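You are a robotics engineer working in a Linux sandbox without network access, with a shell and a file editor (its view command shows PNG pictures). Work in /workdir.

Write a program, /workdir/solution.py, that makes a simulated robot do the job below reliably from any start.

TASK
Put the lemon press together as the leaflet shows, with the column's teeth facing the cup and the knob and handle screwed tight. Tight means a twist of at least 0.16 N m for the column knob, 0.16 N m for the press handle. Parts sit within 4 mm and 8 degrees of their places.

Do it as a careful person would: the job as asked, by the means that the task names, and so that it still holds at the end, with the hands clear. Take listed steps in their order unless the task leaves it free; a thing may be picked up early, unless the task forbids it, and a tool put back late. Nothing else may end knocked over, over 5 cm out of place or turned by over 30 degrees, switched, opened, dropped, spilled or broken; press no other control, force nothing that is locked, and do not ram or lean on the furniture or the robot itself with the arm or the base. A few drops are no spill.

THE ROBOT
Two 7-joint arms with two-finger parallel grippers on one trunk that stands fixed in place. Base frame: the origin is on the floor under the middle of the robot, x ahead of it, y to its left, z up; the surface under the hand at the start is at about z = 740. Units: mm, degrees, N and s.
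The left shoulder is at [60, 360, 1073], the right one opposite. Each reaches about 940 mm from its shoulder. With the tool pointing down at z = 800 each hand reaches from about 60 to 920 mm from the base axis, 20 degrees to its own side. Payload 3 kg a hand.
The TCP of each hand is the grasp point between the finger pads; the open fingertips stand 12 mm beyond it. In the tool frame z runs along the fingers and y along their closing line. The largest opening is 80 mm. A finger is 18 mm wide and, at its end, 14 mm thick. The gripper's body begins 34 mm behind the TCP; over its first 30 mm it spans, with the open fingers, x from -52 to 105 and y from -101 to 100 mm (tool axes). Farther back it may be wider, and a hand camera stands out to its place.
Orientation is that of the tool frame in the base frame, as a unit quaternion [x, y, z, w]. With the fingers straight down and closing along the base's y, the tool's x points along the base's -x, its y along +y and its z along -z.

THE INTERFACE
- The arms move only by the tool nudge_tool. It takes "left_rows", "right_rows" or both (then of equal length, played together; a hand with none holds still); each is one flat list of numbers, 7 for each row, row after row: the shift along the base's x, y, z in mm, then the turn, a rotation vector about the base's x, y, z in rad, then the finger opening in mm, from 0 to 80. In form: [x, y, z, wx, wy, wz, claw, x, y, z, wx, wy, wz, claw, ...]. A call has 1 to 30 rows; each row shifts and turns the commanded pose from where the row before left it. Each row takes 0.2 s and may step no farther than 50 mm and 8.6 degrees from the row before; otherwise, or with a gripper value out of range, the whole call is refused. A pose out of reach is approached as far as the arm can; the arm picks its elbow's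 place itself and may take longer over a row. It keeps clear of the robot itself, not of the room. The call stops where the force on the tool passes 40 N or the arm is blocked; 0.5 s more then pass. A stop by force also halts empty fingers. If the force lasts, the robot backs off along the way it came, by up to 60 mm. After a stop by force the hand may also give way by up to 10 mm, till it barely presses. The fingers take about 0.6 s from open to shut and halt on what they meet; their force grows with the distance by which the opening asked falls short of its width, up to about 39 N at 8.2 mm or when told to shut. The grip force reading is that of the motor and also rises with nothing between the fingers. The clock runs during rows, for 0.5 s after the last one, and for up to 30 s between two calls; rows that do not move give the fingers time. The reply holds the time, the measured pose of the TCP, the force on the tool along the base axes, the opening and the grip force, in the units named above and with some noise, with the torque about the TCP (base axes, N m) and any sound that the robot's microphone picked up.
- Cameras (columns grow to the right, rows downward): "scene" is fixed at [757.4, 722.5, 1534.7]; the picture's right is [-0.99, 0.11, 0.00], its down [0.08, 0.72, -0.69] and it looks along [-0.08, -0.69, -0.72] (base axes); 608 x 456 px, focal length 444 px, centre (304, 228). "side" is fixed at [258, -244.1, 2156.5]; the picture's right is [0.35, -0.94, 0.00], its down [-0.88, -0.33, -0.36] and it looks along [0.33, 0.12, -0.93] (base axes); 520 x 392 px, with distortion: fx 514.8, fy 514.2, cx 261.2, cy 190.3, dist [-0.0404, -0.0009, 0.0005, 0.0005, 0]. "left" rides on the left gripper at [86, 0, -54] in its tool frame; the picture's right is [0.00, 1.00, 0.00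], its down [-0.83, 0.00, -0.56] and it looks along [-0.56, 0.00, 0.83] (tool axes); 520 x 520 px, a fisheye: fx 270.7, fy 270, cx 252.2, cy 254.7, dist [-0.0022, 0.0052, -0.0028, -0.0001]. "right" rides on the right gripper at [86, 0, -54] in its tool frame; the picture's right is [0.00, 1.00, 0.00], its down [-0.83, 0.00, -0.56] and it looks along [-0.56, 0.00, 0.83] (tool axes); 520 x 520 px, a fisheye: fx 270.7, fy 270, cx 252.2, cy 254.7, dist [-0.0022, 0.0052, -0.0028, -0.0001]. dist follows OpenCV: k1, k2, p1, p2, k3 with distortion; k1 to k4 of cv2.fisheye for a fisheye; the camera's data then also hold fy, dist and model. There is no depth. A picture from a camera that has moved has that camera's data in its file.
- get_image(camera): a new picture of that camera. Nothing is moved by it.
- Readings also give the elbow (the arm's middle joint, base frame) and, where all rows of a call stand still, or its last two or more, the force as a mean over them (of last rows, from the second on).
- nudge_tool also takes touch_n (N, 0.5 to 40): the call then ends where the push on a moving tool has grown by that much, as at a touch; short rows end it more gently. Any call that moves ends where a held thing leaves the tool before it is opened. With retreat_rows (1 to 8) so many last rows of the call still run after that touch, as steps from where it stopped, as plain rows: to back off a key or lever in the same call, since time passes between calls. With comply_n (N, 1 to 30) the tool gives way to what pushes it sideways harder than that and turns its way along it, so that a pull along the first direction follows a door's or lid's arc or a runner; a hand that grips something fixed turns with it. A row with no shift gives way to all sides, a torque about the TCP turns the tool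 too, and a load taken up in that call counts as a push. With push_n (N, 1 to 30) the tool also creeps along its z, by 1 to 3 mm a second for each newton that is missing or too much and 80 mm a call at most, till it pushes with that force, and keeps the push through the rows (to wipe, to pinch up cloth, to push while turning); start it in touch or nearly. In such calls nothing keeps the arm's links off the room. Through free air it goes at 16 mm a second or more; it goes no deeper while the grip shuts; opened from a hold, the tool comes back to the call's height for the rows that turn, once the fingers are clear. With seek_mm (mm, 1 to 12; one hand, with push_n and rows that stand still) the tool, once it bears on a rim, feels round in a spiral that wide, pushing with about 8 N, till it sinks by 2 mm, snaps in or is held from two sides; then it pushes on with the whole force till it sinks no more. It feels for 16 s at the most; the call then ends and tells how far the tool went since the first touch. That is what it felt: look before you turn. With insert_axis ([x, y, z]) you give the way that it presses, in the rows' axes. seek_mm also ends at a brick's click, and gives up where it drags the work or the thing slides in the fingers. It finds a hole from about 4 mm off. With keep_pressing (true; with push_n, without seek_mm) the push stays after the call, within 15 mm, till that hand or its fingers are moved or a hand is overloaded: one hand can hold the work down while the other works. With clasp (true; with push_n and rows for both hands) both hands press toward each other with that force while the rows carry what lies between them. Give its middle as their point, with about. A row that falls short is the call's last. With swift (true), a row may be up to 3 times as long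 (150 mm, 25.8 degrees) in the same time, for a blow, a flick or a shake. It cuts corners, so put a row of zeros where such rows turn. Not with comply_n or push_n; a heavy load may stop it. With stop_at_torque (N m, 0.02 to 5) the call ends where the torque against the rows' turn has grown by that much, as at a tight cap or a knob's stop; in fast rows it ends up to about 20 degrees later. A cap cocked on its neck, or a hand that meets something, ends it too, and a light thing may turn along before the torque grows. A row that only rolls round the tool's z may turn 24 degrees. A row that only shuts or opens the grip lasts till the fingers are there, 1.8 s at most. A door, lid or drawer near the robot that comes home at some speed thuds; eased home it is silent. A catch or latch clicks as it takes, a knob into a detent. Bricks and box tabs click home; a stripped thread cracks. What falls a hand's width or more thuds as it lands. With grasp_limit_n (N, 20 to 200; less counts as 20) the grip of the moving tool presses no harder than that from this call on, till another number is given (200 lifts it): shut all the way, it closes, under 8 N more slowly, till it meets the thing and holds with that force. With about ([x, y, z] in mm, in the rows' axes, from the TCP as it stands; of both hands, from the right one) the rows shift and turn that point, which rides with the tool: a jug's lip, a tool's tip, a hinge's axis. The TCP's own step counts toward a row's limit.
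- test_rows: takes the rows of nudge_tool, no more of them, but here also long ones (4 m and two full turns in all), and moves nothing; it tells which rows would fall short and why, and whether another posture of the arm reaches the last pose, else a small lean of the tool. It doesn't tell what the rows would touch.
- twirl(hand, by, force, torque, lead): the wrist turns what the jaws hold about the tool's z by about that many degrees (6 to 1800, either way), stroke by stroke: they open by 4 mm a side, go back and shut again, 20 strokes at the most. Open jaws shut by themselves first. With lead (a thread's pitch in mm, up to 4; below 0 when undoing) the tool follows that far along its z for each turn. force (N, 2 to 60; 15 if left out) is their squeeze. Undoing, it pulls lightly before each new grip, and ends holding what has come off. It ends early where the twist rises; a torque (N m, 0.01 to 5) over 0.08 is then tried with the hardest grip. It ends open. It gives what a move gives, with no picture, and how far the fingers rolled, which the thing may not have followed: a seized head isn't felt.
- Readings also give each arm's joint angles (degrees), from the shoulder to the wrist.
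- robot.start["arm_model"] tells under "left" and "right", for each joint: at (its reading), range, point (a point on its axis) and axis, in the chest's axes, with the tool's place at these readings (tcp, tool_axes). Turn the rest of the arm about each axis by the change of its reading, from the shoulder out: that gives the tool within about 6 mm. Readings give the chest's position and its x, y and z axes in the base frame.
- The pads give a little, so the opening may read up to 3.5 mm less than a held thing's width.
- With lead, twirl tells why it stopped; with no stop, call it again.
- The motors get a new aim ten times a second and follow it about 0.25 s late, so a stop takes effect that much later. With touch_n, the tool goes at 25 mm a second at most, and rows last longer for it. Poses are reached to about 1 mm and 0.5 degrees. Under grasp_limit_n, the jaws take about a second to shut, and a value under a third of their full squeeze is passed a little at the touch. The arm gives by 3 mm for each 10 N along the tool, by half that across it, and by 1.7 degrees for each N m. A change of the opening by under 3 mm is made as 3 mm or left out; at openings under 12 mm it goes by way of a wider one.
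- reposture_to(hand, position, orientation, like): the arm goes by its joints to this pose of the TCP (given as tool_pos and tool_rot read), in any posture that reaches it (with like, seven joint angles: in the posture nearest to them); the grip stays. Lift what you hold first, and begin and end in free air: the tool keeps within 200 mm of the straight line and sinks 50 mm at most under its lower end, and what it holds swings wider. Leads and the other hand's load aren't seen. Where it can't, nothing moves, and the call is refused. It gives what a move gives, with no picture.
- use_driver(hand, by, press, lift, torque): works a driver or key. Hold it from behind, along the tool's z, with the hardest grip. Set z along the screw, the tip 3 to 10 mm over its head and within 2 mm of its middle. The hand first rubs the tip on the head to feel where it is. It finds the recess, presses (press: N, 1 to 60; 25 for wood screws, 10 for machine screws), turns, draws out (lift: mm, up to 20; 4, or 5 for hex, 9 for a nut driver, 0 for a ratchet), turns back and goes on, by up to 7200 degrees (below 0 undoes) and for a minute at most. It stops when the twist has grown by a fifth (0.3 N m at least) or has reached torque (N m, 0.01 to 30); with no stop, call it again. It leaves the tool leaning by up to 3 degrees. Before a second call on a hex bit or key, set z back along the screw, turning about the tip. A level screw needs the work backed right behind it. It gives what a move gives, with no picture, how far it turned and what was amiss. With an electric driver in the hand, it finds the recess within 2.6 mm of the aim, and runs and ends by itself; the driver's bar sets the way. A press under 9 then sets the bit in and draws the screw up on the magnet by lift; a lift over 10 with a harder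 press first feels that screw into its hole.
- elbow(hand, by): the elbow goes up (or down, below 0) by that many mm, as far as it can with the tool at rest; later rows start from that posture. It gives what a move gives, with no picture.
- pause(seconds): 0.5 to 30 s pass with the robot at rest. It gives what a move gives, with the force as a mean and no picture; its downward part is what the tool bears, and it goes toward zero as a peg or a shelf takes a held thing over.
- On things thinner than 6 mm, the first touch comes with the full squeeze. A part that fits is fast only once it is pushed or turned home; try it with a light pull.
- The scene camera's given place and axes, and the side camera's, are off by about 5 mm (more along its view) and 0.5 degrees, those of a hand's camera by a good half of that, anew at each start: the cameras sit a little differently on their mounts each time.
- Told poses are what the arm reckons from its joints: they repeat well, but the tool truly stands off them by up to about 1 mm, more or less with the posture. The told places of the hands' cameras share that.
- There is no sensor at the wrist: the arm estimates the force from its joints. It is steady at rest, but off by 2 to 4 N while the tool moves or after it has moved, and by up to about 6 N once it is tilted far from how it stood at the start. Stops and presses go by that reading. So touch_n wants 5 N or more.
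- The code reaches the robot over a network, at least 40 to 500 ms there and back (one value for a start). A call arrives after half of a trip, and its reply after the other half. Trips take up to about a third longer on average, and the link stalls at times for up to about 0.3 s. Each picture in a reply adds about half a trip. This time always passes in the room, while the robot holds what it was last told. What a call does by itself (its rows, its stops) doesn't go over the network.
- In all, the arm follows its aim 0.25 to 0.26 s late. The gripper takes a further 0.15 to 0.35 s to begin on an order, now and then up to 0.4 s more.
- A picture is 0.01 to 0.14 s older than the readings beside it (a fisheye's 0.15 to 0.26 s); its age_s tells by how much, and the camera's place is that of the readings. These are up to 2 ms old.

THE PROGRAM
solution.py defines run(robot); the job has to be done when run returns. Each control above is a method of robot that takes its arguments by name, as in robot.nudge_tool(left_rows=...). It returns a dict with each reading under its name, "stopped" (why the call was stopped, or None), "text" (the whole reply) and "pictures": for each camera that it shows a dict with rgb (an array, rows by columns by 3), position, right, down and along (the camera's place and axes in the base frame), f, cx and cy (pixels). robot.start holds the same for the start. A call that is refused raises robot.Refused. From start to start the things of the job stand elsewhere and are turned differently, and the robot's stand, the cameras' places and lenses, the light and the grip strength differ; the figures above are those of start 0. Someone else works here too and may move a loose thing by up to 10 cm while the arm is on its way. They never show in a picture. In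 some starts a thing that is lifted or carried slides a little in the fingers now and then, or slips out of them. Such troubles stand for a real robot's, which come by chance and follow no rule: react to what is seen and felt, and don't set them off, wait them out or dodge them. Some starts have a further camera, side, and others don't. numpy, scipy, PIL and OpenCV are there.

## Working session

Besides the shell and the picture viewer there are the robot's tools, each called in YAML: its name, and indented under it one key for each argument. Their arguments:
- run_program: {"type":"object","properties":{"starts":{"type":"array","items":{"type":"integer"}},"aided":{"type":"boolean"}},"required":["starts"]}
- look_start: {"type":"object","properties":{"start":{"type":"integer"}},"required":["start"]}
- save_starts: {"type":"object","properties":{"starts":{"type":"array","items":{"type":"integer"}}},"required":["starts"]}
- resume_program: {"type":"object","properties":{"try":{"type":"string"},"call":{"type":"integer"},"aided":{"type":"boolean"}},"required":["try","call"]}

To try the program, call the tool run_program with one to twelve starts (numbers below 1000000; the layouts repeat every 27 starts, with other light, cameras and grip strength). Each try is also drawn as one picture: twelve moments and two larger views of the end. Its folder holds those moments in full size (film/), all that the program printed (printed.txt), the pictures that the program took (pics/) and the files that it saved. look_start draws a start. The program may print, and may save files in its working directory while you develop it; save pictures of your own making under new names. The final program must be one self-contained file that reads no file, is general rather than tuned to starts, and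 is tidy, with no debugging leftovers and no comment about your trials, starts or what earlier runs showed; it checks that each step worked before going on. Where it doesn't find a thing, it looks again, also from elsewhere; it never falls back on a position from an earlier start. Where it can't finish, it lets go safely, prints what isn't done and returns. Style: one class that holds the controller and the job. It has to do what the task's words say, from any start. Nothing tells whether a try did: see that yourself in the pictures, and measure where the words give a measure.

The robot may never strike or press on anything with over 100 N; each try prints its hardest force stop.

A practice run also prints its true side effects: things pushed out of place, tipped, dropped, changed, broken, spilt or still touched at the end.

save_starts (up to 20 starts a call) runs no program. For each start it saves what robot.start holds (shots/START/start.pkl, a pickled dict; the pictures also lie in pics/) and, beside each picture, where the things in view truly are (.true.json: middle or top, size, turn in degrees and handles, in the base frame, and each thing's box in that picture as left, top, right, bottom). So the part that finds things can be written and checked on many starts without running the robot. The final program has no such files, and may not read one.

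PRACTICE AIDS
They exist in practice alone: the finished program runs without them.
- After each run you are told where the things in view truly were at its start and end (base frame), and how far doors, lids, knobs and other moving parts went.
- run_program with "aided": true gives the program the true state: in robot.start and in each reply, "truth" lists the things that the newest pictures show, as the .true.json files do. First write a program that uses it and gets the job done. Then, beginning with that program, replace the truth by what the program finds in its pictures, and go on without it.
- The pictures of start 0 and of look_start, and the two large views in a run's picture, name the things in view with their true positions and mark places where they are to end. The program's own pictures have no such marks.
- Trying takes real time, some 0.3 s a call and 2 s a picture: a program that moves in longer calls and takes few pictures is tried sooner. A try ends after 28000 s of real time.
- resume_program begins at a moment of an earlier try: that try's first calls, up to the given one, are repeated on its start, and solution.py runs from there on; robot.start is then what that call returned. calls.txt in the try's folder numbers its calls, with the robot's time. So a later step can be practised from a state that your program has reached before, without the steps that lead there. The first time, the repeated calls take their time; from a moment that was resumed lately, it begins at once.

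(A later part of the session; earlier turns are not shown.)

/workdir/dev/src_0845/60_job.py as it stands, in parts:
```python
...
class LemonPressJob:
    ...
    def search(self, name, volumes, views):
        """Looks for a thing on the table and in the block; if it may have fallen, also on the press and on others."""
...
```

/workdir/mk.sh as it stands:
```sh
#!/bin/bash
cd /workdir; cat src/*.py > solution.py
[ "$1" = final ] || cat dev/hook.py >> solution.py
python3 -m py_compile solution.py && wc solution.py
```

run_program:
  starts: [132,133,134,135,136,137,138,139,140,141,142,143]

```text
start 132: the program ran to its end; ended at 1264 s after 753 calls; force stops 0; side effects: none; picture: runs/052_start132/film.png
truly, at the start (base frame, mm): press foot middle [754.0, 83.0, 776.0], turned -92.0 degrees; juice cup middle [618.0, 342.0, 766.0], turned -110.0 degrees; toothed column middle [929.0, 266.0, 847.0], turned 9.0 degrees; ring arm middle [803.0, 421.0, 753.0], turned 110.0 degrees; juice funnel middle [704.0, -313.0, 764.0], turned 25.0 degrees; strainer cone middle [635.0, 235.0, 758.0], turned 33.0 degrees; return spring middle [746.0, 280.0, 758.0], turned 42.0 degrees; press head middle [701.0, -132.0, 763.0], turned 96.0 degrees; column knob middle [722.0, -220.0, 750.0], turned -72.0 degrees; press handle middle [941.0, 192.0, 833.0], turned -81.0 degrees; press leaflet middle [924.0, -232.0, 873.0], turned -94.0 degrees
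truly, at the end (base frame, mm): press foot middle [662.0, 48.0, 776.0], turned -20.0 degrees; juice cup middle [653.0, 24.0, 778.0], turned -130.0 degrees; toothed column middle [677.0, 90.0, 853.0], turned -21.0 degrees; ring arm middle [660.0, 44.0, 848.0], turned -21.0 degrees; juice funnel middle [663.0, 20.0, 836.0], turned -21.0 degrees; strainer cone middle [652.0, 23.0, 868.0], turned -18.0 degrees; return spring middle [677.0, 90.0, 880.0], turned 23.0 degrees; press head middle [671.0, 46.0, 920.0], turned -21.0 degrees; column knob middle [677.0, 89.0, 952.0], turned -47.0 degrees; press handle middle [716.0, 72.0, 991.0], turned -141.0 degrees
The press is put together.

start 133: the program ran to its end; ended at 1216 s after 687 calls; force stops 0; side effects: none; picture: runs/052_start133/film.png
truly, at the start (base frame, mm): press foot middle [756.0, 7.0, 776.0], turned -62.0 degrees; juice cup middle [575.0, 376.0, 766.0], turned -2.0 degrees; toothed column middle [778.0, 240.0, 847.0], turned -12.0 degrees; ring arm middle [619.0, 222.0, 753.0], turned 130.0 degrees; juice funnel middle [717.0, -430.0, 764.0], turned 32.0 degrees; strainer cone middle [780.0, -243.0, 758.0], turned -175.0 degrees; return spring middle [837.0, 361.0, 758.0], turned 80.0 degrees; press head middle [653.0, -200.0, 763.0], turned -106.0 degrees; column knob middle [817.0, -319.0, 750.0], turned 23.0 degrees; press handle middle [763.0, 167.0, 833.0], turned -102.0 degrees; drying block middle [771.0, 206.0, 764.0], turned -102.0 degrees
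truly, at the end (base frame, mm): press foot middle [663.0, 25.0, 776.0], turned -20.0 degrees; juice cup middle [654.0, 1.0, 778.0], turned -37.0 degrees; toothed column middle [678.0, 67.0, 853.0], turned -21.0 degrees; ring arm middle [661.0, 21.0, 848.0], turned -21.0 degrees; juice funnel middle [665.0, -2.0, 837.0], turned -21.0 degrees; strainer cone middle [654.0, 1.0, 868.0], turned -165.0 degrees; return spring middle [679.0, 67.0, 880.0], turned 81.0 degrees; press head middle [671.0, 23.0, 921.0], turned -22.0 degrees; column knob middle [678.0, 66.0, 952.0], turned 137.0 degrees; press handle middle [716.0, 49.0, 991.0], turned -112.0 degrees
The press is put together.

start 134: the program ran to its end; ended at 1440 s after 779 calls; force stops 0; side effects: none; picture: runs/052_start134/film.png
truly, at the start (base frame, mm): press foot middle [745.0, 80.0, 776.0], turned -90.0 degrees; juice cup middle [685.0, 423.0, 766.0], turned 171.0 degrees; toothed column middle [843.0, 365.0, 847.0], turned -13.0 degrees; ring arm middle [648.0, 280.0, 753.0], turned 131.0 degrees; juice funnel middle [775.0, -360.0, 764.0], turned 47.0 degrees; strainer cone middle [809.0, -55.0, 758.0], turned 121.0 degrees; return spring middle [903.0, 193.0, 758.0], turned 26.0 degrees; press head middle [662.0, -156.0, 763.0], turned 179.0 degrees; column knob middle [651.0, -354.0, 750.0], turned -136.0 degrees; press handle middle [826.0, 292.0, 833.0], turned -103.0 degrees; drying block middle [835.0, 331.0, 764.0], turned -103.0 degrees
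truly, at the end (base frame, mm): press foot middle [663.0, 86.0, 776.0], turned -160.0 degrees; juice cup middle [655.0, 109.0, 778.0], turned 145.0 degrees; toothed column middle [678.0, 44.0, 853.0], turned -162.0 degrees; ring arm middle [663.0, 90.0, 849.0], turned -161.0 degrees; juice funnel middle [646.0, 107.0, 837.0], turned -162.0 degrees; strainer cone middle [657.0, 111.0, 868.0], turned 65.0 degrees; return spring middle [678.0, 44.0, 880.0], turned 13.0 degrees; press head middle [657.0, 82.0, 921.0], turned -163.0 degrees; column knob middle [678.0, 44.0, 952.0], turned -103.0 degrees; press handle middle [638.0, 33.0, 991.0], turned -128.0 degrees
Looking again: the handle slipped out of the fingers.
The press is put together.

start 135: the program ran to its end; ended at 1273 s after 716 calls; force stops 0; side effects: none; picture: runs/052_start135/film.png
truly, at the start (base frame, mm): press foot middle [658.0, -35.0, 776.0], turned 79.0 degrees; juice cup middle [717.0, 247.0, 766.0], turned 120.0 degrees; toothed column middle [921.0, 132.0, 847.0], turned -25.0 degrees; ring arm middle [665.0, 130.0, 753.0], turned 74.0 degrees; juice funnel middle [686.0, -394.0, 764.0], turned -154.0 degrees; strainer cone middle [815.0, -142.0, 758.0], turned 98.0 degrees; return spring middle [756.0, 394.0, 758.0], turned 61.0 degrees; press head middle [686.0, -234.0, 763.0], turned 161.0 degrees; column knob middle [788.0, 52.0, 750.0], turned 87.0 degrees; press handle middle [889.0, 64.0, 833.0], turned -115.0 degrees
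truly, at the end (base frame, mm): press foot middle [656.0, -74.0, 776.0], turned -80.0 degrees; juice cup middle [632.0, -79.0, 778.0], turned 100.0 degrees; toothed column middle [700.0, -66.0, 853.0], turned -81.0 degrees; ring arm middle [652.0, -73.0, 848.0], turned -81.0 degrees; juice funnel middle [633.0, -88.0, 837.0], turned -81.0 degrees; strainer cone middle [631.0, -76.0, 868.0], turned 107.0 degrees; return spring middle [701.0, -66.0, 880.0], turned 26.0 degrees; press head middle [659.0, -82.0, 920.0], turned -82.0 degrees; column knob middle [700.0, -66.0, 952.0], turned 81.0 degrees; press handle middle [704.0, -108.0, 991.0], turned -172.0 degrees
The press is put together.

start 136: the program ran to its end; ended at 1229 s after 694 calls; force stops 0; side effects: none; picture: runs/052_start136/film.png
truly, at the start (base frame, mm): press foot middle [770.0, 86.0, 776.0], turned -86.0 degrees; juice cup middle [716.0, 432.0, 766.0], turned 133.0 degrees; toothed column middle [840.0, 392.0, 847.0], turned -3.0 degrees; ring arm middle [659.0, 297.0, 753.0], turned -132.0 degrees; juice funnel middle [666.0, -376.0, 764.0], turned 150.0 degrees; strainer cone middle [720.0, -202.0, 758.0], turned -55.0 degrees; return spring middle [788.0, 228.0, 758.0], turned 22.0 degrees; press head middle [675.0, -59.0, 763.0], turned 72.0 degrees; column knob middle [568.0, -217.0, 750.0], turned -101.0 degrees; press handle middle [836.0, 317.0, 833.0], turned -93.0 degrees; press leaflet middle [974.0, -215.0, 873.0], turned -93.0 degrees
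truly, at the end (base frame, mm): press foot middle [683.0, 112.0, 776.0], turned -120.0 degrees; juice cup middle [662.0, 124.0, 778.0], turned 102.0 degrees; toothed column middle [722.0, 89.0, 853.0], turned -122.0 degrees; ring arm middle [680.0, 115.0, 849.0], turned -122.0 degrees; juice funnel middle [657.0, 116.0, 837.0], turned -121.0 degrees; strainer cone middle [663.0, 127.0, 868.0], turned -26.0 degrees; return spring middle [723.0, 90.0, 880.0], turned 16.0 degrees; press head middle [681.0, 104.0, 921.0], turned -123.0 degrees; column knob middle [722.0, 89.0, 952.0], turned -73.0 degrees; press handle middle [698.0, 55.0, 991.0], turned -123.0 degrees
The press is put together.

start 137: the program ran to its end; ended at 1735 s after 953 calls; force stops 0; side effects: none; picture: runs/052_start137/film.png
truly, at the start (base frame, mm): press foot middle [696.0, 22.0, 776.0], turned 17.0 degrees; juice cup middle [720.0, 401.0, 766.0], turned 66.0 degrees; toothed column middle [782.0, 268.0, 847.0], turned 10.0 degrees; ring arm middle [631.0, 222.0, 753.0], turned 118.0 degrees; juice funnel middle [723.0, -384.0, 764.0], turned -80.0 degrees; strainer cone middle [773.0, -224.0, 758.0], turned -63.0 degrees; return spring middle [839.0, 93.0, 758.0], turned 30.0 degrees; press head middle [641.0, -209.0, 763.0], turned -97.0 degrees; column knob middle [652.0, -113.0, 750.0], turned -173.0 degrees; press handle middle [795.0, 194.0, 833.0], turned -80.0 degrees; drying block middle [788.0, 234.0, 764.0], turned -80.0 degrees
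truly, at the end (base frame, mm): press foot middle [663.0, 68.0, 776.0], turned -20.0 degrees; juice cup middle [655.0, 45.0, 778.0], turned 31.0 degrees; toothed column middle [679.0, 110.0, 853.0], turned -21.0 degrees; ring arm middle [661.0, 65.0, 848.0], turned -21.0 degrees; juice funnel middle [665.0, 41.0, 837.0], turned -20.0 degrees; strainer cone middle [654.0, 45.0, 868.0], turned -68.0 degrees; return spring middle [678.0, 110.0, 880.0], turned 9.0 degrees; press head middle [672.0, 67.0, 920.0], turned -21.0 degrees; column knob middle [679.0, 110.0, 952.0], turned 151.0 degrees; press handle middle [718.0, 92.0, 991.0], turned -81.0 degrees
Looking again: the arm slipped out of the fingers.
Looking again: the handle is not where it was.
Looking again: the knob slipped out of the fingers.
Looking again: the knob is not where it was put.
The press is put together.

start 138: the program ran to its end; ended at 1456 s after 847 calls; force stops 0; side effects: none; picture: runs/052_start138/film.png
truly, at the start (base frame, mm): press foot middle [709.0, 59.0, 776.0], turned -106.0 degrees; juice cup middle [658.0, 459.0, 766.0], turned 132.0 degrees; toothed column middle [802.0, 340.0, 847.0], turned 22.0 degrees; ring arm middle [623.0, 293.0, 753.0], turned 25.0 degrees; juice funnel middle [719.0, -317.0, 764.0], turned -50.0 degrees; strainer cone middle [779.0, -137.0, 758.0], turned -138.0 degrees; return spring middle [826.0, 180.0, 758.0], turned -72.0 degrees; press head middle [656.0, -149.0, 763.0], turned 168.0 degrees; column knob middle [613.0, -265.0, 750.0], turned 5.0 degrees; press handle middle [830.0, 271.0, 833.0], turned -68.0 degrees; drying block middle [815.0, 308.0, 764.0], turned -68.0 degrees
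truly, at the end (base frame, mm): press foot middle [656.0, 7.0, 776.0], turned -100.0 degrees; juice cup middle [632.0, 11.0, 778.0], turned 92.0 degrees; toothed column middle [700.0, -1.0, 853.0], turned -101.0 degrees; ring arm middle [652.0, 9.0, 848.0], turned -101.0 degrees; juice funnel middle [630.0, 1.0, 837.0], turned -101.0 degrees; strainer cone middle [632.0, 13.0, 868.0], turned -118.0 degrees; return spring middle [700.0, -1.0, 880.0], turned -125.0 degrees; press head middle [657.0, -1.0, 921.0], turned -103.0 degrees; column knob middle [700.0, -1.0, 952.0], turned 24.0 degrees; press handle middle [690.0, -41.0, 991.0], turned -102.0 degrees
Looking again: the strainer is not where it was.
The press is put together.

start 139: the program ran to its end; ended at 1318 s after 713 calls; force stops 0; side effects: none; picture: runs/052_start139/film.png
truly, at the start (base frame, mm): press foot middle [690.0, 76.0, 776.0], turned -27.0 degrees; juice cup middle [701.0, 474.0, 766.0], turned 77.0 degrees; toothed column middle [772.0, 346.0, 847.0], turned -12.0 degrees; ring arm middle [626.0, 312.0, 753.0], turned 92.0 degrees; juice funnel middle [678.0, -299.0, 764.0], turned 152.0 degrees; strainer cone middle [883.0, 117.0, 758.0], turned -36.0 degrees; return spring middle [866.0, 346.0, 758.0], turned 80.0 degrees; press head middle [745.0, -109.0, 763.0], turned 109.0 degrees; column knob middle [610.0, -147.0, 750.0], turned -120.0 degrees; press handle middle [756.0, 273.0, 833.0], turned -102.0 degrees; drying block middle [765.0, 312.0, 764.0], turned -102.0 degrees
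truly, at the end (base frame, mm): press foot middle [656.0, 30.0, 776.0], turned -100.0 degrees; juice cup middle [632.0, 35.0, 778.0], turned 37.0 degrees; toothed column middle [700.0, 22.0, 853.0], turned -101.0 degrees; ring arm middle [652.0, 32.0, 848.0], turned -101.0 degrees; juice funnel middle [630.0, 25.0, 837.0], turned -101.0 degrees; strainer cone middle [631.0, 36.0, 868.0], turned -47.0 degrees; return spring middle [700.0, 22.0, 880.0], turned -112.0 degrees; press head middle [656.0, 22.0, 921.0], turned -103.0 degrees; column knob middle [700.0, 22.0, 952.0], turned -117.0 degrees; press handle middle [689.0, -19.0, 991.0], turned -132.0 degrees
The press is put together.

start 140: the program ran to its end; ended at 1265 s after 732 calls; force stops 0; side effects: none; picture: runs/052_start140/film.png
truly, at the start (base frame, mm): press foot middle [715.0, -33.0, 776.0], turned -93.0 degrees; juice cup middle [716.0, 322.0, 766.0], turned 99.0 degrees; toothed column middle [882.0, 268.0, 847.0], turned 5.0 degrees; ring arm middle [673.0, 141.0, 753.0], turned -19.0 degrees; juice funnel middle [646.0, -416.0, 764.0], turned 24.0 degrees; strainer cone middle [808.0, -194.0, 758.0], turned 78.0 degrees; return spring middle [642.0, 315.0, 758.0], turned -139.0 degrees; press head middle [681.0, -275.0, 763.0], turned 99.0 degrees; column knob middle [828.0, -305.0, 750.0], turned -112.0 degrees; press handle middle [889.0, 193.0, 833.0], turned -85.0 degrees
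truly, at the end (base frame, mm): press foot middle [658.0, -74.0, 776.0], turned -80.0 degrees; juice cup middle [634.0, -79.0, 778.0], turned 64.0 degrees; toothed column middle [702.0, -66.0, 853.0], turned -81.0 degrees; ring arm middle [654.0, -74.0, 848.0], turned -81.0 degrees; juice funnel middle [635.0, -89.0, 837.0], turned -80.0 degrees; strainer cone middle [633.0, -77.0, 868.0], turned 87.0 degrees; return spring middle [703.0, -65.0, 880.0], turned -156.0 degrees; press head middle [661.0, -82.0, 920.0], turned -82.0 degrees; column knob middle [702.0, -66.0, 952.0], turned 2.0 degrees; press handle middle [706.0, -108.0, 991.0], turned -97.0 degrees
Looking again: the foot is not where it was.
The press is put together.

start 141: the program ran to its end; ended at 1232 s after 731 calls; force stops 0; side effects: none; picture: runs/052_start141/film.png
truly, at the start (base frame, mm): press foot middle [702.0, -1.0, 776.0], turned -103.0 degrees; juice cup middle [616.0, 390.0, 766.0], turned -130.0 degrees; toothed column middle [882.0, 161.0, 847.0], turned 11.0 degrees; ring arm middle [695.0, 236.0, 753.0], turned -52.0 degrees; juice funnel middle [668.0, -392.0, 764.0], turned -58.0 degrees; strainer cone middle [767.0, -198.0, 758.0], turned -175.0 degrees; return spring middle [737.0, 383.0, 758.0], turned -85.0 degrees; press head middle [648.0, -174.0, 763.0], turned -89.0 degrees; column knob middle [814.0, -330.0, 750.0], turned 129.0 degrees; press handle middle [896.0, 87.0, 833.0], turned -79.0 degrees; press leaflet middle [972.0, -294.0, 873.0], turned -88.0 degrees
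truly, at the end (base frame, mm): press foot middle [656.0, 30.0, 776.0], turned -100.0 degrees; juice cup middle [632.0, 34.0, 778.0], turned -170.0 degrees; toothed column middle [700.0, 22.0, 853.0], turned -100.0 degrees; ring arm middle [652.0, 30.0, 848.0], turned -100.0 degrees; juice funnel middle [629.0, 23.0, 837.0], turned -99.0 degrees; strainer cone middle [629.0, 35.0, 868.0], turned -154.0 degrees; return spring middle [700.0, 22.0, 880.0], turned -111.0 degrees; press head middle [655.0, 20.0, 920.0], turned -102.0 degrees; column knob middle [699.0, 21.0, 952.0], turned -121.0 degrees; press handle middle [689.0, -20.0, 991.0], turned -116.0 degrees
The press is put together.

start 142: the program ran to its end; ended at 1477 s after 790 calls; force stops 0; side effects: none; picture: runs/052_start142/film.png
truly, at the start (base frame, mm): press foot middle [725.0, 9.0, 776.0], turned -2.0 degrees; juice cup middle [933.0, 304.0, 766.0], turned 79.0 degrees; toothed column middle [827.0, 264.0, 847.0], turned -14.0 degrees; ring arm middle [659.0, 268.0, 753.0], turned -148.0 degrees; juice funnel middle [768.0, -383.0, 764.0], turned -84.0 degrees; strainer cone middle [798.0, -156.0, 758.0], turned -1.0 degrees; return spring middle [910.0, 98.0, 758.0], turned 107.0 degrees; press head middle [633.0, -165.0, 763.0], turned -171.0 degrees; column knob middle [826.0, -255.0, 750.0], turned -33.0 degrees; press handle middle [809.0, 191.0, 833.0], turned -104.0 degrees; tap arm middle [630.0, 880.0, 750.0], turned -82.0 degrees
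truly, at the end (base frame, mm): press foot middle [657.0, 59.0, 776.0], turned -80.0 degrees; juice cup middle [633.0, 54.0, 778.0], turned 118.0 degrees; toothed column middle [701.0, 66.0, 853.0], turned -81.0 degrees; ring arm middle [652.0, 58.0, 848.0], turned -80.0 degrees; juice funnel middle [634.0, 43.0, 836.0], turned -79.0 degrees; strainer cone middle [631.0, 54.0, 867.0], turned 25.0 degrees; return spring middle [699.0, 66.0, 880.0], turned 87.0 degrees; press head middle [659.0, 50.0, 920.0], turned -81.0 degrees; column knob middle [700.0, 66.0, 952.0], turned 81.0 degrees; press handle middle [704.0, 24.0, 991.0], turned -125.0 degrees
Looking again: the funnel is not where it was.
The press is put together.

start 143: the program ran to its end; ended at 1290 s after 749 calls; force stops 0; side effects: none; picture: runs/052_start143/film.png
truly, at the start (base frame, mm): press foot middle [658.0, 16.0, 776.0], turned -144.0 degrees; juice cup middle [839.0, 419.0, 766.0], turned 62.0 degrees; toothed column middle [852.0, 272.0, 847.0], turned -20.0 degrees; ring arm middle [712.0, 236.0, 753.0], turned -3.0 degrees; juice funnel middle [679.0, -381.0, 764.0], turned 18.0 degrees; strainer cone middle [805.0, -176.0, 758.0], turned -150.0 degrees; return spring middle [822.0, 98.0, 758.0], turned 18.0 degrees; press head middle [648.0, -185.0, 763.0], turned -69.0 degrees; column knob middle [818.0, -377.0, 750.0], turned -87.0 degrees; press handle middle [827.0, 201.0, 833.0], turned -110.0 degrees; drying block middle [840.0, 239.0, 764.0], turned -110.0 degrees
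truly, at the end (base frame, mm): press foot middle [664.0, 24.0, 776.0], turned -20.0 degrees; juice cup middle [656.0, 1.0, 778.0], turned -172.0 degrees; toothed column middle [679.0, 66.0, 853.0], turned -21.0 degrees; ring arm middle [662.0, 20.0, 848.0], turned -20.0 degrees; juice funnel middle [665.0, -3.0, 836.0], turned -20.0 degrees; strainer cone middle [653.0, -1.0, 867.0], turned -109.0 degrees; return spring middle [678.0, 66.0, 880.0], turned -36.0 degrees; press head middle [673.0, 22.0, 920.0], turned -21.0 degrees; column knob middle [679.0, 66.0, 952.0], turned 28.0 degrees; press handle middle [717.0, 49.0, 991.0], turned -111.0 degrees
Looking again: the cup slipped out of the fingers.
The press is put together.
```

View /workdir/runs/052_start137/film.png

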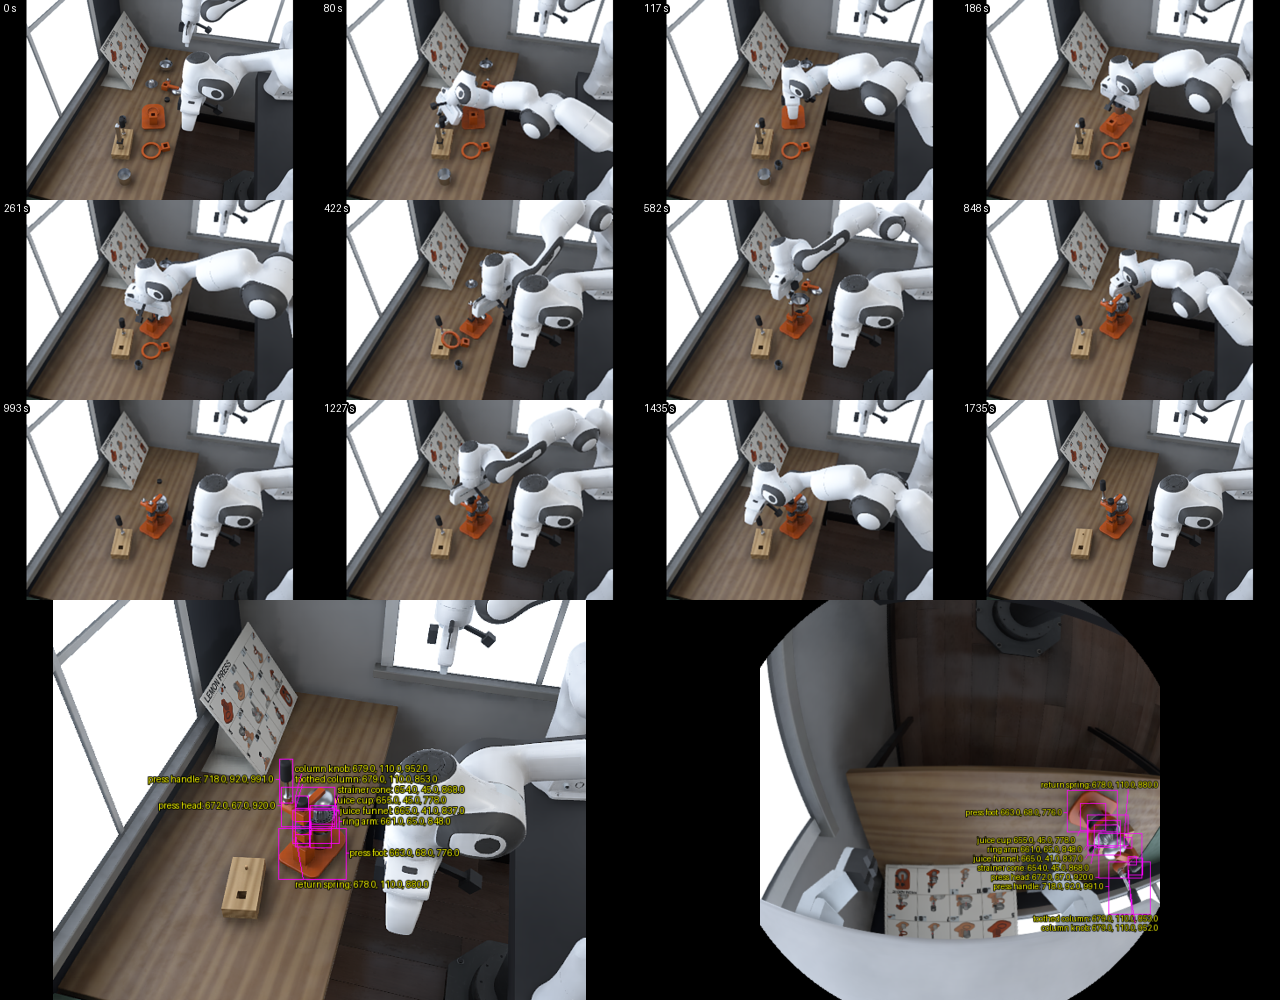

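```bash
cd /workdir; ls runs/052_start137 runs/052_start137/pics | head -20; tail -42 runs/052_start137/calls.txt | cut -c1-260 | head -30; cat runs/052_start137/printed.txt
```

```text
runs/052_start137:
calls.txt
film
film.png
pics
printed.txt
solution.py

runs/052_start137/pics:
000_left.json
000_left.png
000_right.json
000_right.png
000_scene.json
000_scene.png
000_side.json
000_side.png
004_left.json
004_left.png
007_left.json
912 1664.2 s nudge_tool
913 1666.1 s nudge_tool
914 1668.0 s nudge_tool
915 1669.9 s nudge_tool
916 1671.8 s nudge_tool
917 1673.7 s nudge_tool
918 1675.6 s nudge_tool
919 1676.6 s nudge_tool
920 1678.1 s nudge_tool
921 1680.0 s nudge_tool
922 1681.1 s nudge_tool
923 1687.8 s nudge_tool
924 1689.7 s nudge_tool
925 1690.7 s nudge_tool
926 1691.8 s nudge_tool
927 1693.1 s nudge_tool
928 1694.2 s nudge_tool
929 1696.1 s nudge_tool
930 1697.9 s nudge_tool
931 1699.8 s nudge_tool
932 1701.7 s nudge_tool
933 1703.6 s nudge_tool
934 1705.5 s nudge_tool
935 1707.4 s nudge_tool
936 1708.4 s nudge_tool
937 1709.8 s nudge_tool
938 1711.5 s nudge_tool
939 1712.6 s nudge_tool
940 1714.5 s nudge_tool
941 1715.9 s nudge_tool
Looking again: the arm slipped out of the fingers.
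Looking again: the handle is not where it was.
Looking again: the knob slipped out of the fingers.
Looking again: the knob is not where it was put.
The press is put together.
```

```bash
cd /workdir/dev; cat > t73.py <<'E'
import glob,re,sys,numpy as np
for d in sorted(sum([glob.glob(f'/workdir/runs/{p}*') for p in sys.argv[1:]],[])):
    L=open(d+'/log.txt').read().split('\n'); out=[]
    for i,l in enumerate(L):
        if '> screw_down' in l:
            name=l.split('<')[1].split()[0]; T=[];prev=None;ys=[]
            for m in L[i+1:]:
                if '< screw_down' in m or '!!' in m: break
                if 'stroke true' in m: ys.append(re.search(r'y(\S+)',m.split(']')[1]).group(1))
                if '. nudge' in m:
                    y=float(re.search(r' y([-\d.]+) t',m).group(1)); g=float(re.search(r'/(\d+) F',m).group(1)); t=eval(re.search(r'T(\[.*?\])',m).group(1))[2]
                    if prev is not None and g>10 and -36<(y-prev+180)%360-180<-22: T.append(t)
                    prev=y
            if len(T)>26: out.append(f"{name} n{len(T)} base {np.mean(T[:24]):.2f}±{np.std(T[:24]):.2f} last {np.round(np.array(T[-4:])-np.mean(T[:24]),2)}")
    print(d[-8:],' | '.join(out))
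E
python3 t73.py 049 050
```

```text
start100 knob n75 base 0.01±0.06 last [0.14 0.44 0.33 0.51] | handle n50 base 0.04±0.06 last [-0.04  0.18  0.51  0.38]
start101 knob n77 base -0.07±0.06 last [0.26 0.4  0.18 0.31] | handle n50 base -0.09±0.06 last [-0.02  0.17  0.45  0.42]
start102 knob n77 base 0.03±0.09 last [0.28 0.03 0.45 0.34] | handle n58 base 0.12±0.09 last [0.1  0.3  0.1  0.32]
start103 knob n80 base 0.02±0.06 last [0.13 0.38 0.3  0.23] | handle n53 base 0.04±0.06 last [0.29 0.33 0.16 0.45]
start104 knob n75 base 0.05±0.06 last [0.16 0.49 0.33 0.55] | handle n50 base 0.06±0.06 last [0.04 0.21 0.43 0.59]
start105 knob n76 base -0.03±0.10 last [0.24 0.37 0.24 0.37] | handle n51 base -0.08±0.10 last [0.08 0.4  0.39 0.31]
start106 knob n74 base 0.05±0.06 last [-0.01  0.2   0.37  0.53] | handle n50 base 0.02±0.06 last [0.02 0.18 0.4  0.58]
start107 knob n75 base -0.03±0.08 last [0.01 0.43 0.25 0.33] | handle n50 base -0.14±0.11 last [0.03 0.08 0.49 0.46]
_start96 knob n80 base 0.03±0.06 last [0.3  0.16 0.29 0.25] | handle n51 base 0.03±0.05 last [0.21 0.3  0.31 0.33]
_start97 knob n81 base -0.09±0.09 last [0.29 0.19 0.18 0.35] | handle n51 base 0.01±0.06 last [0.22 0.39 0.36 0.27]
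_start98 knob n74 base -0.05±0.06 last [0.01 0.05 0.56 0.76] | handle n49 base -0.17±0.09 last [0.2  0.29 0.34 0.67]
_start99 knob n75 base 0.03±0.06 last [-0.01  0.27  0.34  0.59] | handle n50 base 0.15±0.12 last [0.11 0.01 0.51 0.48]
start108 knob n78 base -0.10±0.06 last [0.35 0.11 0.26 0.38] | handle n54 base 0.02±0.08 last [0.32 0.25 0.19 0.24]
start109 knob n87 base 0.06±0.09 last [0.37 0.03 0.2  0.28] | handle n59 base 0.03±0.06 last [0.24 0.22 0.31 0.19]
start110 knob n75 base -0.01±0.09 last [-0.04  0.42  0.39  0.26] | handle n51 base -0.04±0.06 last [0.13 0.39 0.27 0.55]
start111 knob n74 base -0.03±0.04 last [-0.04  0.23  0.51  0.28] | handle n50 base -0.05±0.08 last [-0.05  0.27  0.39  0.51]
start112 
start113 knob n75 base 0.09±0.05 last [0.13 0.3  0.49 0.66] | handle n50 base 0.05±0.06 last [0.09 0.25 0.33 0.56]
start114 knob n80 base -0.04±0.07 last [0.07 0.17 0.25 0.38] | handle n50 base -0.14±0.08 last [0.01 0.31 0.37 0.33]
start115 knob n75 base -0.01±0.07 last [0.17 0.4  0.35 0.52] | handle n50 base 0.09±0.07 last [-0.09  0.1   0.4   0.47]
start116 knob n77 base -0.01±0.06 last [0.41 0.37 0.18 0.26] | handle n51 base 0.13±0.06 last [0.29 0.31 0.36 0.49]
start117 knob n80 base -0.04±0.06 last [0.11 0.21 0.25 0.36] | handle n52 base -0.05±0.05 last [0.4  0.23 0.25 0.43]
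start118 knob n74 base -0.09±0.05 last [-0.07  0.07  0.65  0.49] | handle n50 base -0.16±0.08 last [0.13 0.18 0.49 0.47]
start119 knob n76 base 0.01±0.06 last [0.3  0.13 0.46 0.36] | handle n51 base 0.02±0.05 last [0.16 0.33 0.3  0.36]
```

```bash
cd /workdir; cp solution.py dev/final_052.py; ./mk.sh; df -h . | tail -1
```

```text
 1698 10788 91215 solution.py
/dev/vda        252G   22G   61G  27% /
```

run_program:
  starts: [144,145,146,147,148,149,150,151,152,153,154,155]
  aided: true

```text
start 144: the program ran to its end; ended at 1306 s after 694 calls; force stops 0; side effects: none; picture: runs/053_start144/film.png
truly, at the start (base frame, mm): press foot middle [866.0, 55.0, 776.0], turned 108.0 degrees; juice cup middle [635.0, -15.0, 766.0], turned -6.0 degrees; toothed column middle [805.0, 267.0, 847.0], turned -6.0 degrees; ring arm middle [645.0, 204.0, 753.0], turned 74.0 degrees; juice funnel middle [802.0, -331.0, 764.0], turned -146.0 degrees; strainer cone middle [759.0, -133.0, 758.0], turned 69.0 degrees; return spring middle [661.0, 338.0, 758.0], turned 136.0 degrees; press head middle [629.0, -351.0, 763.0], turned -22.0 degrees; column knob middle [653.0, -112.0, 750.0], turned 107.0 degrees; press handle middle [797.0, 193.0, 833.0], turned -96.0 degrees
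truly, at the end (base frame, mm): press foot middle [655.0, 102.0, 776.0], turned -80.0 degrees; juice cup middle [631.0, 98.0, 778.0], turned 4.0 degrees; toothed column middle [700.0, 110.0, 853.0], turned -81.0 degrees; ring arm middle [651.0, 102.0, 849.0], turned -81.0 degrees; juice funnel middle [633.0, 88.0, 837.0], turned -81.0 degrees; strainer cone middle [632.0, 100.0, 868.0], turned 93.0 degrees; return spring middle [701.0, 110.0, 880.0], turned 116.0 degrees; press head middle [658.0, 95.0, 921.0], turned -83.0 degrees; column knob middle [700.0, 110.0, 952.0], turned 116.0 degrees; press handle middle [704.0, 68.0, 991.0], turned -113.0 degrees
The press is put together.
calls 694 wall 1342s aside:arm | aside:foot

start 145: the program ran to its end; ended at 1651 s after 925 calls; force stops 0; side effects: none; picture: runs/053_start145/film.png
truly, at the start (base frame, mm): press foot middle [916.0, 148.0, 776.0], turned 109.0 degrees; juice cup middle [678.0, 440.0, 766.0], turned 104.0 degrees; toothed column middle [803.0, 381.0, 847.0], turned -2.0 degrees; ring arm middle [653.0, 226.0, 753.0], turned -172.0 degrees; juice funnel middle [728.0, -156.0, 764.0], turned -3.0 degrees; strainer cone middle [785.0, -28.0, 758.0], turned 1.0 degrees; return spring middle [693.0, -18.0, 758.0], turned -140.0 degrees; press head middle [597.0, -55.0, 763.0], turned -177.0 degrees; column knob middle [698.0, -305.0, 750.0], turned 73.0 degrees; press handle middle [800.0, 306.0, 833.0], turned -92.0 degrees; drying block middle [802.0, 346.0, 764.0], turned -92.0 degrees
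truly, at the end (base frame, mm): press foot middle [660.0, 65.0, 776.0], turned -120.0 degrees; juice cup middle [639.0, 78.0, 778.0], turned 74.0 degrees; toothed column middle [699.0, 43.0, 853.0], turned -121.0 degrees; ring arm middle [658.0, 68.0, 849.0], turned -121.0 degrees; juice funnel middle [635.0, 70.0, 838.0], turned -122.0 degrees; strainer cone middle [640.0, 80.0, 869.0], turned -73.0 degrees; return spring middle [701.0, 42.0, 880.0], turned -161.0 degrees; press head middle [658.0, 58.0, 921.0], turned -123.0 degrees; column knob middle [699.0, 43.0, 952.0], turned 101.0 degrees; press handle middle [676.0, 8.0, 991.0], turned -123.0 degrees
The press is put together.
calls 925 wall 1618s aside:spring | aside:foot | JOLT@316[-3.  7.  0.] | JOLT@356[13. 13.  1.] | JOLT@357[  7. -28.  -1.] | aside:head | aside:strainer

start 146: the program ran to its end; ended at 1240 s after 728 calls; force stops 0; side effects: none; picture: runs/053_start146/film.png
truly, at the start (base frame, mm): press foot middle [774.0, -19.0, 776.0], turned -93.0 degrees; juice cup middle [725.0, 501.0, 766.0], turned 86.0 degrees; toothed column middle [776.0, 352.0, 847.0], turned 20.0 degrees; ring arm middle [637.0, 292.0, 753.0], turned 156.0 degrees; juice funnel middle [667.0, -337.0, 764.0], turned 154.0 degrees; strainer cone middle [903.0, 132.0, 758.0], turned 2.0 degrees; return spring middle [616.0, -52.0, 758.0], turned 63.0 degrees; press head middle [704.0, -179.0, 763.0], turned -159.0 degrees; column knob middle [818.0, -307.0, 750.0], turned 71.0 degrees; press handle middle [801.0, 282.0, 833.0], turned -70.0 degrees
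truly, at the end (base frame, mm): press foot middle [693.0, 34.0, 776.0], turned -140.0 degrees; juice cup middle [678.0, 53.0, 778.0], turned 52.0 degrees; toothed column middle [722.0, -1.0, 853.0], turned -141.0 degrees; ring arm middle [691.0, 37.0, 848.0], turned -141.0 degrees; juice funnel middle [669.0, 48.0, 837.0], turned -141.0 degrees; strainer cone middle [678.0, 56.0, 868.0], turned 101.0 degrees; return spring middle [722.0, -2.0, 880.0], turned 70.0 degrees; press head middle [688.0, 27.0, 921.0], turned -142.0 degrees; column knob middle [721.0, -1.0, 952.0], turned -177.0 degrees; press handle middle [688.0, -25.0, 991.0], turned -97.0 degrees
The press is put together.
calls 728 wall 1369s aside:strainer | aside:foot

start 147: the program ran to its end; ended at 1435 s after 749 calls; force stops 0; side effects: none; picture: runs/053_start147/film.png
truly, at the start (base frame, mm): press foot middle [701.0, 13.0, 776.0], turned 88.0 degrees; juice cup middle [893.0, 206.0, 766.0], turned 26.0 degrees; toothed column middle [771.0, 294.0, 847.0], turned 7.0 degrees; ring arm middle [637.0, 270.0, 753.0], turned -153.0 degrees; juice funnel middle [660.0, -370.0, 764.0], turned -3.0 degrees; strainer cone middle [791.0, -374.0, 758.0], turned 13.0 degrees; return spring middle [871.0, -9.0, 758.0], turned 169.0 degrees; press head middle [699.0, -216.0, 763.0], turned 78.0 degrees; column knob middle [725.0, -110.0, 750.0], turned 113.0 degrees; press handle middle [780.0, 220.0, 833.0], turned -83.0 degrees; drying block middle [776.0, 260.0, 764.0], turned -83.0 degrees
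truly, at the end (base frame, mm): press foot middle [678.0, 14.0, 776.0], turned 80.0 degrees; juice cup middle [702.0, 9.0, 778.0], turned 16.0 degrees; toothed column middle [634.0, 22.0, 853.0], turned 79.0 degrees; ring arm middle [682.0, 13.0, 848.0], turned 79.0 degrees; juice funnel middle [706.0, 20.0, 837.0], turned 79.0 degrees; strainer cone middle [705.0, 9.0, 868.0], turned 46.0 degrees; return spring middle [634.0, 21.0, 880.0], turned 127.0 degrees; press head middle [678.0, 23.0, 920.0], turned 78.0 degrees; column knob middle [635.0, 22.0, 952.0], turned 118.0 degrees; press handle middle [645.0, 64.0, 991.0], turned -87.0 degrees
The press is put together.
calls 749 wall 1452s aside:spring | aside:foot | aside:handle

start 148: the program ran to its end; ended at 1512 s after 814 calls; force stops 0; side effects: none; picture: runs/053_start148/film.png
truly, at the start (base frame, mm): press foot middle [704.0, 13.0, 776.0], turned 98.0 degrees; juice cup middle [915.0, 216.0, 766.0], turned 153.0 degrees; toothed column middle [789.0, 272.0, 847.0], turned -8.0 degrees; ring arm middle [649.0, 204.0, 753.0], turned -18.0 degrees; juice funnel middle [657.0, -393.0, 764.0], turned -101.0 degrees; strainer cone middle [783.0, -132.0, 758.0], turned 9.0 degrees; return spring middle [731.0, 373.0, 758.0], turned -38.0 degrees; press head middle [657.0, -215.0, 763.0], turned 176.0 degrees; column knob middle [793.0, -287.0, 750.0], turned -90.0 degrees; press handle middle [778.0, 198.0, 833.0], turned -98.0 degrees; tap arm middle [630.0, 880.0, 750.0], turned -82.0 degrees
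truly, at the end (base frame, mm): press foot middle [656.0, 30.0, 776.0], turned -100.0 degrees; juice cup middle [632.0, 34.0, 778.0], turned 159.0 degrees; toothed column middle [700.0, 22.0, 853.0], turned -101.0 degrees; ring arm middle [652.0, 31.0, 848.0], turned -101.0 degrees; juice funnel middle [630.0, 24.0, 837.0], turned -100.0 degrees; strainer cone middle [631.0, 35.0, 868.0], turned 29.0 degrees; return spring middle [699.0, 22.0, 880.0], turned -54.0 degrees; press head middle [656.0, 21.0, 921.0], turned -103.0 degrees; column knob middle [699.0, 21.0, 952.0], turned -17.0 degrees; press handle middle [689.0, -19.0, 991.0], turned -133.0 degrees
Looking again: the spring slipped out of the fingers.
Looking again: the knob is not where it was.
The press is put together.
calls 814 wall 1559s aside:foot | aside:handle | aside:column | !!@317 | !!@433

start 149: the program ran to its end; ended at 3068 s after 1634 calls; force stops 0; side effects: none; picture: runs/053_start149/film.png
truly, at the start (base frame, mm): press foot middle [736.0, 68.0, 776.0], turned -90.0 degrees; juice cup middle [814.0, 487.0, 766.0], turned 170.0 degrees; toothed column middle [859.0, 368.0, 847.0], turned 35.0 degrees; ring arm middle [685.0, 313.0, 753.0], turned -82.0 degrees; juice funnel middle [688.0, -341.0, 764.0], turned -148.0 degrees; strainer cone middle [900.0, 184.0, 758.0], turned -177.0 degrees; return spring middle [755.0, 196.0, 758.0], turned 34.0 degrees; press head middle [693.0, -138.0, 763.0], turned 123.0 degrees; column knob middle [811.0, -267.0, 750.0], turned -94.0 degrees; press handle middle [903.0, 306.0, 833.0], turned -55.0 degrees
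truly, at the end (base frame, mm): press foot middle [656.0, 31.0, 776.0], turned -100.0 degrees; juice cup middle [632.0, 35.0, 778.0], turned 129.0 degrees; toothed column middle [700.0, 23.0, 853.0], turned -102.0 degrees; ring arm middle [653.0, 33.0, 849.0], turned -102.0 degrees; juice funnel middle [631.0, 26.0, 838.0], turned -102.0 degrees; strainer cone middle [633.0, 38.0, 869.0], turned -177.0 degrees; return spring middle [700.0, 22.0, 880.0], turned 29.0 degrees; press head middle [657.0, 23.0, 921.0], turned -104.0 degrees; column knob middle [700.0, 23.0, 952.0], turned 162.0 degrees; press handle middle [690.0, -18.0, 991.0], turned -88.0 degrees
Looking again: the knob does not go down.
Looking again: the strainer is not where it was.
The press is put together.
calls 1634 wall 2485s aside:foot | !!@410 | aside:knob | aside:knob | aside:head | !!@752 | JOLT@1010[5. 3. 8.] | JOLT@1011[-17. -30.  25.] | aside:knob | aside:head | aside:strainer | aside:handle

start 150: the program ran to its end; ended at 1386 s after 722 calls; force stops 0; side effects: none; picture: runs/053_start150/film.png
truly, at the start (base frame, mm): press foot middle [912.0, 135.0, 776.0], turned 94.0 degrees; juice cup middle [802.0, 472.0, 766.0], turned 58.0 degrees; toothed column middle [805.0, 365.0, 847.0], turned 0.0 degrees; ring arm middle [670.0, 281.0, 753.0], turned 101.0 degrees; juice funnel middle [641.0, -291.0, 764.0], turned 37.0 degrees; strainer cone middle [774.0, -235.0, 758.0], turned 13.0 degrees; return spring middle [652.0, 162.0, 758.0], turned -12.0 degrees; press head middle [716.0, -31.0, 763.0], turned -164.0 degrees; column knob middle [593.0, 116.0, 750.0], turned -21.0 degrees; press handle middle [805.0, 290.0, 833.0], turned -90.0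 degrees; press leaflet middle [984.0, -180.0, 873.0], turned -90.0 degrees
truly, at the end (base frame, mm): press foot middle [674.0, 35.0, 776.0], turned -41.0 degrees; juice cup middle [657.0, 16.0, 778.0], turned 17.0 degrees; toothed column middle [703.0, 69.0, 853.0], turned -42.0 degrees; ring arm middle [670.0, 32.0, 848.0], turned -42.0 degrees; juice funnel middle [666.0, 10.0, 837.0], turned -42.0 degrees; strainer cone middle [657.0, 17.0, 868.0], turned 15.0 degrees; return spring middle [704.0, 69.0, 880.0], turned -76.0 degrees; press head middle [681.0, 31.0, 921.0], turned -43.0 degrees; column knob middle [703.0, 69.0, 952.0], turned 26.0 degrees; press handle middle [732.0, 39.0, 991.0], turned -118.0 degrees
The press is put together.
calls 722 wall 1410s aside:head | aside:foot

start 151: the program ran to its end; ended at 1483 s after 803 calls; force stops 1, the hardest at 40 N; side effects: none; picture: runs/053_start151/film.png
truly, at the start (base frame, mm): press foot middle [733.0, -21.0, 776.0], turned -92.0 degrees; juice cup middle [827.0, 407.0, 766.0], turned 22.0 degrees; toothed column middle [909.0, 234.0, 847.0], turned -29.0 degrees; ring arm middle [710.0, 227.0, 753.0], turned 81.0 degrees; juice funnel middle [663.0, -433.0, 764.0], turned -25.0 degrees; strainer cone middle [796.0, -435.0, 758.0], turned 91.0 degrees; return spring middle [586.0, 338.0, 758.0], turned -70.0 degrees; press head middle [745.0, -246.0, 763.0], turned -17.0 degrees; column knob middle [661.0, -124.0, 750.0], turned -117.0 degrees; press handle middle [872.0, 168.0, 833.0], turned -119.0 degrees; press leaflet middle [959.0, -242.0, 873.0], turned -88.0 degrees
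truly, at the end (base frame, mm): press foot middle [678.0, 7.0, 776.0], turned -100.0 degrees; juice cup middle [654.0, 12.0, 778.0], turned -18.0 degrees; toothed column middle [722.0, 0.0, 853.0], turned -101.0 degrees; ring arm middle [674.0, 9.0, 849.0], turned -101.0 degrees; juice funnel middle [652.0, 3.0, 837.0], turned -101.0 degrees; strainer cone middle [654.0, 14.0, 868.0], turned 124.0 degrees; return spring middle [724.0, 0.0, 880.0], turned -89.0 degrees; press head middle [679.0, 0.0, 921.0], turned -103.0 degrees; column knob middle [722.0, 0.0, 952.0], turned -54.0 degrees; press handle middle [712.0, -41.0, 991.0], turned -148.0 degrees
Looking again: the arm slipped out of the fingers.
Looking again: the spring slipped out of the fingers.
The press is put together.
calls 803 wall 1518s aside:foot | STOP@37:the force on the tool pass | !!@150 | !!@317 | aside:handle

start 152: the program ran to its end; ended at 1384 s after 751 calls; force stops 0; side effects: none; picture: runs/053_start152/film.png
truly, at the start (base frame, mm): press foot middle [720.0, 50.0, 776.0], turned -88.0 degrees; juice cup middle [646.0, 465.0, 766.0], turned -146.0 degrees; toothed column middle [789.0, 328.0, 847.0], turned -5.0 degrees; ring arm middle [652.0, 227.0, 753.0], turned -159.0 degrees; juice funnel middle [692.0, -388.0, 764.0], turned 70.0 degrees; strainer cone middle [782.0, -140.0, 758.0], turned 73.0 degrees; return spring middle [910.0, 203.0, 758.0], turned 68.0 degrees; press head middle [643.0, -112.0, 763.0], turned -25.0 degrees; column knob middle [683.0, -243.0, 750.0], turned -57.0 degrees; press handle middle [782.0, 253.0, 833.0], turned -95.0 degrees; press leaflet middle [979.0, -233.0, 873.0], turned -90.0 degrees
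truly, at the end (base frame, mm): press foot middle [709.0, 65.0, 776.0], turned -160.0 degrees; juice cup middle [701.0, 89.0, 778.0], turned 174.0 degrees; toothed column middle [724.0, 24.0, 853.0], turned -160.0 degrees; ring arm middle [708.0, 70.0, 848.0], turned -160.0 degrees; juice funnel middle [691.0, 85.0, 836.0], turned -160.0 degrees; strainer cone middle [703.0, 90.0, 867.0], turned 92.0 degrees; return spring middle [725.0, 24.0, 880.0], turned 83.0 degrees; press head middle [701.0, 61.0, 920.0], turned -161.0 degrees; column knob middle [724.0, 24.0, 952.0], turned -37.0 degrees; press handle middle [684.0, 12.0, 991.0], turned -61.0 degrees
Looking again: the handle slipped out of the fingers.
The press is put together.
calls 751 wall 1399s aside:foot | aside:handle | !!@575

start 153: the program ran to its end; ended at 1348 s after 765 calls; force stops 0; side effects: none; picture: runs/053_start153/film.png
truly, at the start (base frame, mm): press foot middle [757.0, 133.0, 776.0], turned -62.0 degrees; juice cup middle [801.0, 505.0, 766.0], turned 54.0 degrees; toothed column middle [813.0, 366.0, 847.0], turned 0.0 degrees; ring arm middle [673.0, 356.0, 753.0], turned 96.0 degrees; juice funnel middle [642.0, -288.0, 764.0], turned 84.0 degrees; strainer cone middle [810.0, -73.0, 758.0], turned -22.0 degrees; return spring middle [920.0, 312.0, 758.0], turned 54.0 degrees; press head middle [671.0, -69.0, 763.0], turned 43.0 degrees; column knob middle [789.0, -358.0, 750.0], turned 92.0 degrees; press handle middle [813.0, 291.0, 833.0], turned -90.0 degrees
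truly, at the end (base frame, mm): press foot middle [657.0, 111.0, 776.0], turned -180.0 degrees; juice cup middle [657.0, 136.0, 778.0], turned 24.0 degrees; toothed column middle [657.0, 66.0, 853.0], turned 179.0 degrees; ring arm middle [658.0, 115.0, 848.0], turned 179.0 degrees; juice funnel middle [647.0, 135.0, 837.0], turned 179.0 degrees; strainer cone middle [659.0, 135.0, 868.0], turned -55.0 degrees; return spring middle [657.0, 65.0, 880.0], turned 48.0 degrees; press head middle [649.0, 109.0, 921.0], turned 178.0 degrees; column knob middle [657.0, 66.0, 952.0], turned 122.0 degrees; press handle middle [616.0, 69.0, 991.0], turned -122.0 degrees
Looking again: the arm is not where it was.
The press is put together.
calls 765 wall 1454s aside:foot | !!@134 | aside:handle | JOLT@348[ 2. 20. -1.] | JOLT@349[ -2. -37.   1.]

start 154: the program ran to its end; ended at 1394 s after 772 calls; force stops 1, the hardest at 40 N; side effects: none; picture: runs/053_start154/film.png
truly, at the start (base frame, mm): press foot middle [706.0, 72.0, 776.0], turned 68.0 degrees; juice cup middle [717.0, 510.0, 766.0], turned 21.0 degrees; toothed column middle [775.0, 330.0, 847.0], turned -8.0 degrees; ring arm middle [635.0, 280.0, 753.0], turned -160.0 degrees; juice funnel middle [763.0, -333.0, 764.0], turned 7.0 degrees; strainer cone middle [894.0, 125.0, 758.0], turned 31.0 degrees; return spring middle [904.0, 280.0, 758.0], turned -49.0 degrees; press head middle [786.0, -112.0, 763.0], turned 86.0 degrees; column knob middle [609.0, -60.0, 750.0], turned 116.0 degrees; press handle middle [764.0, 255.0, 833.0], turned -98.0 degrees; drying block middle [770.0, 295.0, 764.0], turned -98.0 degrees; press leaflet middle [984.0, -180.0, 873.0],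 turned -90.0 degrees
truly, at the end (base frame, mm): press foot middle [699.0, 89.0, 776.0], turned -179.0 degrees; juice cup middle [699.0, 116.0, 780.0], turned -50.0 degrees; toothed column middle [700.0, 44.0, 853.0], turned 179.0 degrees; ring arm middle [700.0, 93.0, 848.0], turned 179.0 degrees; juice funnel middle [689.0, 114.0, 837.0], turned 179.0 degrees; strainer cone middle [701.0, 114.0, 868.0], turned 15.0 degrees; return spring middle [700.0, 44.0, 880.0], turned -77.0 degrees; press head middle [692.0, 87.0, 921.0], turned 178.0 degrees; column knob middle [700.0, 44.0, 952.0], turned 116.0 degrees; press handle middle [659.0, 47.0, 991.0], turned -122.0 degrees
Looking again: the cup slipped out of the fingers.
The press is put together.
calls 772 wall 1439s aside:strainer | aside:foot | STOP@61:the force on the tool pass | !!@99

start 155: the program ran to its end; ended at 1579 s after 836 calls; force stops 0; side effects: none; picture: runs/053_start155/film.png
truly, at the start (base frame, mm): press foot middle [727.0, 48.0, 776.0], turned -91.0 degrees; juice cup middle [624.0, 420.0, 766.0], turned 75.0 degrees; toothed column middle [879.0, 243.0, 847.0], turned 7.0 degrees; ring arm middle [651.0, 212.0, 753.0], turned -34.0 degrees; juice funnel middle [704.0, -297.0, 764.0], turned 165.0 degrees; strainer cone middle [791.0, -170.0, 758.0], turned -99.0 degrees; return spring middle [781.0, 160.0, 758.0], turned 6.0 degrees; press head middle [679.0, -133.0, 763.0], turned -6.0 degrees; column knob middle [578.0, -94.0, 750.0], turned 86.0 degrees; press handle middle [888.0, 169.0, 833.0], turned -83.0 degrees; press leaflet middle [967.0, -230.0, 873.0], turned -90.0 degrees
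truly, at the end (base frame, mm): press foot middle [673.0, 21.0, 776.0], turned -94.0 degrees; juice cup middle [649.0, 23.0, 778.0], turned 41.0 degrees; toothed column middle [718.0, 18.0, 853.0], turned -94.0 degrees; ring arm middle [669.0, 21.0, 848.0], turned -94.0 degrees; juice funnel middle [642.0, -25.0, 891.0], turned -76.0 degrees; strainer cone middle [646.0, 7.0, 883.0], turned -59.0 degrees; return spring middle [717.0, 18.0, 880.0], turned 1.0 degrees; press head middle [674.0, 12.0, 923.0], turned -95.0 degrees; column knob middle [717.0, 17.0, 952.0], turned 96.0 degrees; press handle middle [714.0, -23.0, 993.0], turned -110.0 degrees
Looking again: the spring is not where it was.
Looking again: the funnel slipped out of the fingers.
Stopped: the cameras did not find the funnel. Not fitted: funnel, strainer.
calls 836 wall 2191s aside:foot | !!@255 | aside:handle | aside:funnel | !!@756 | !!@836
```

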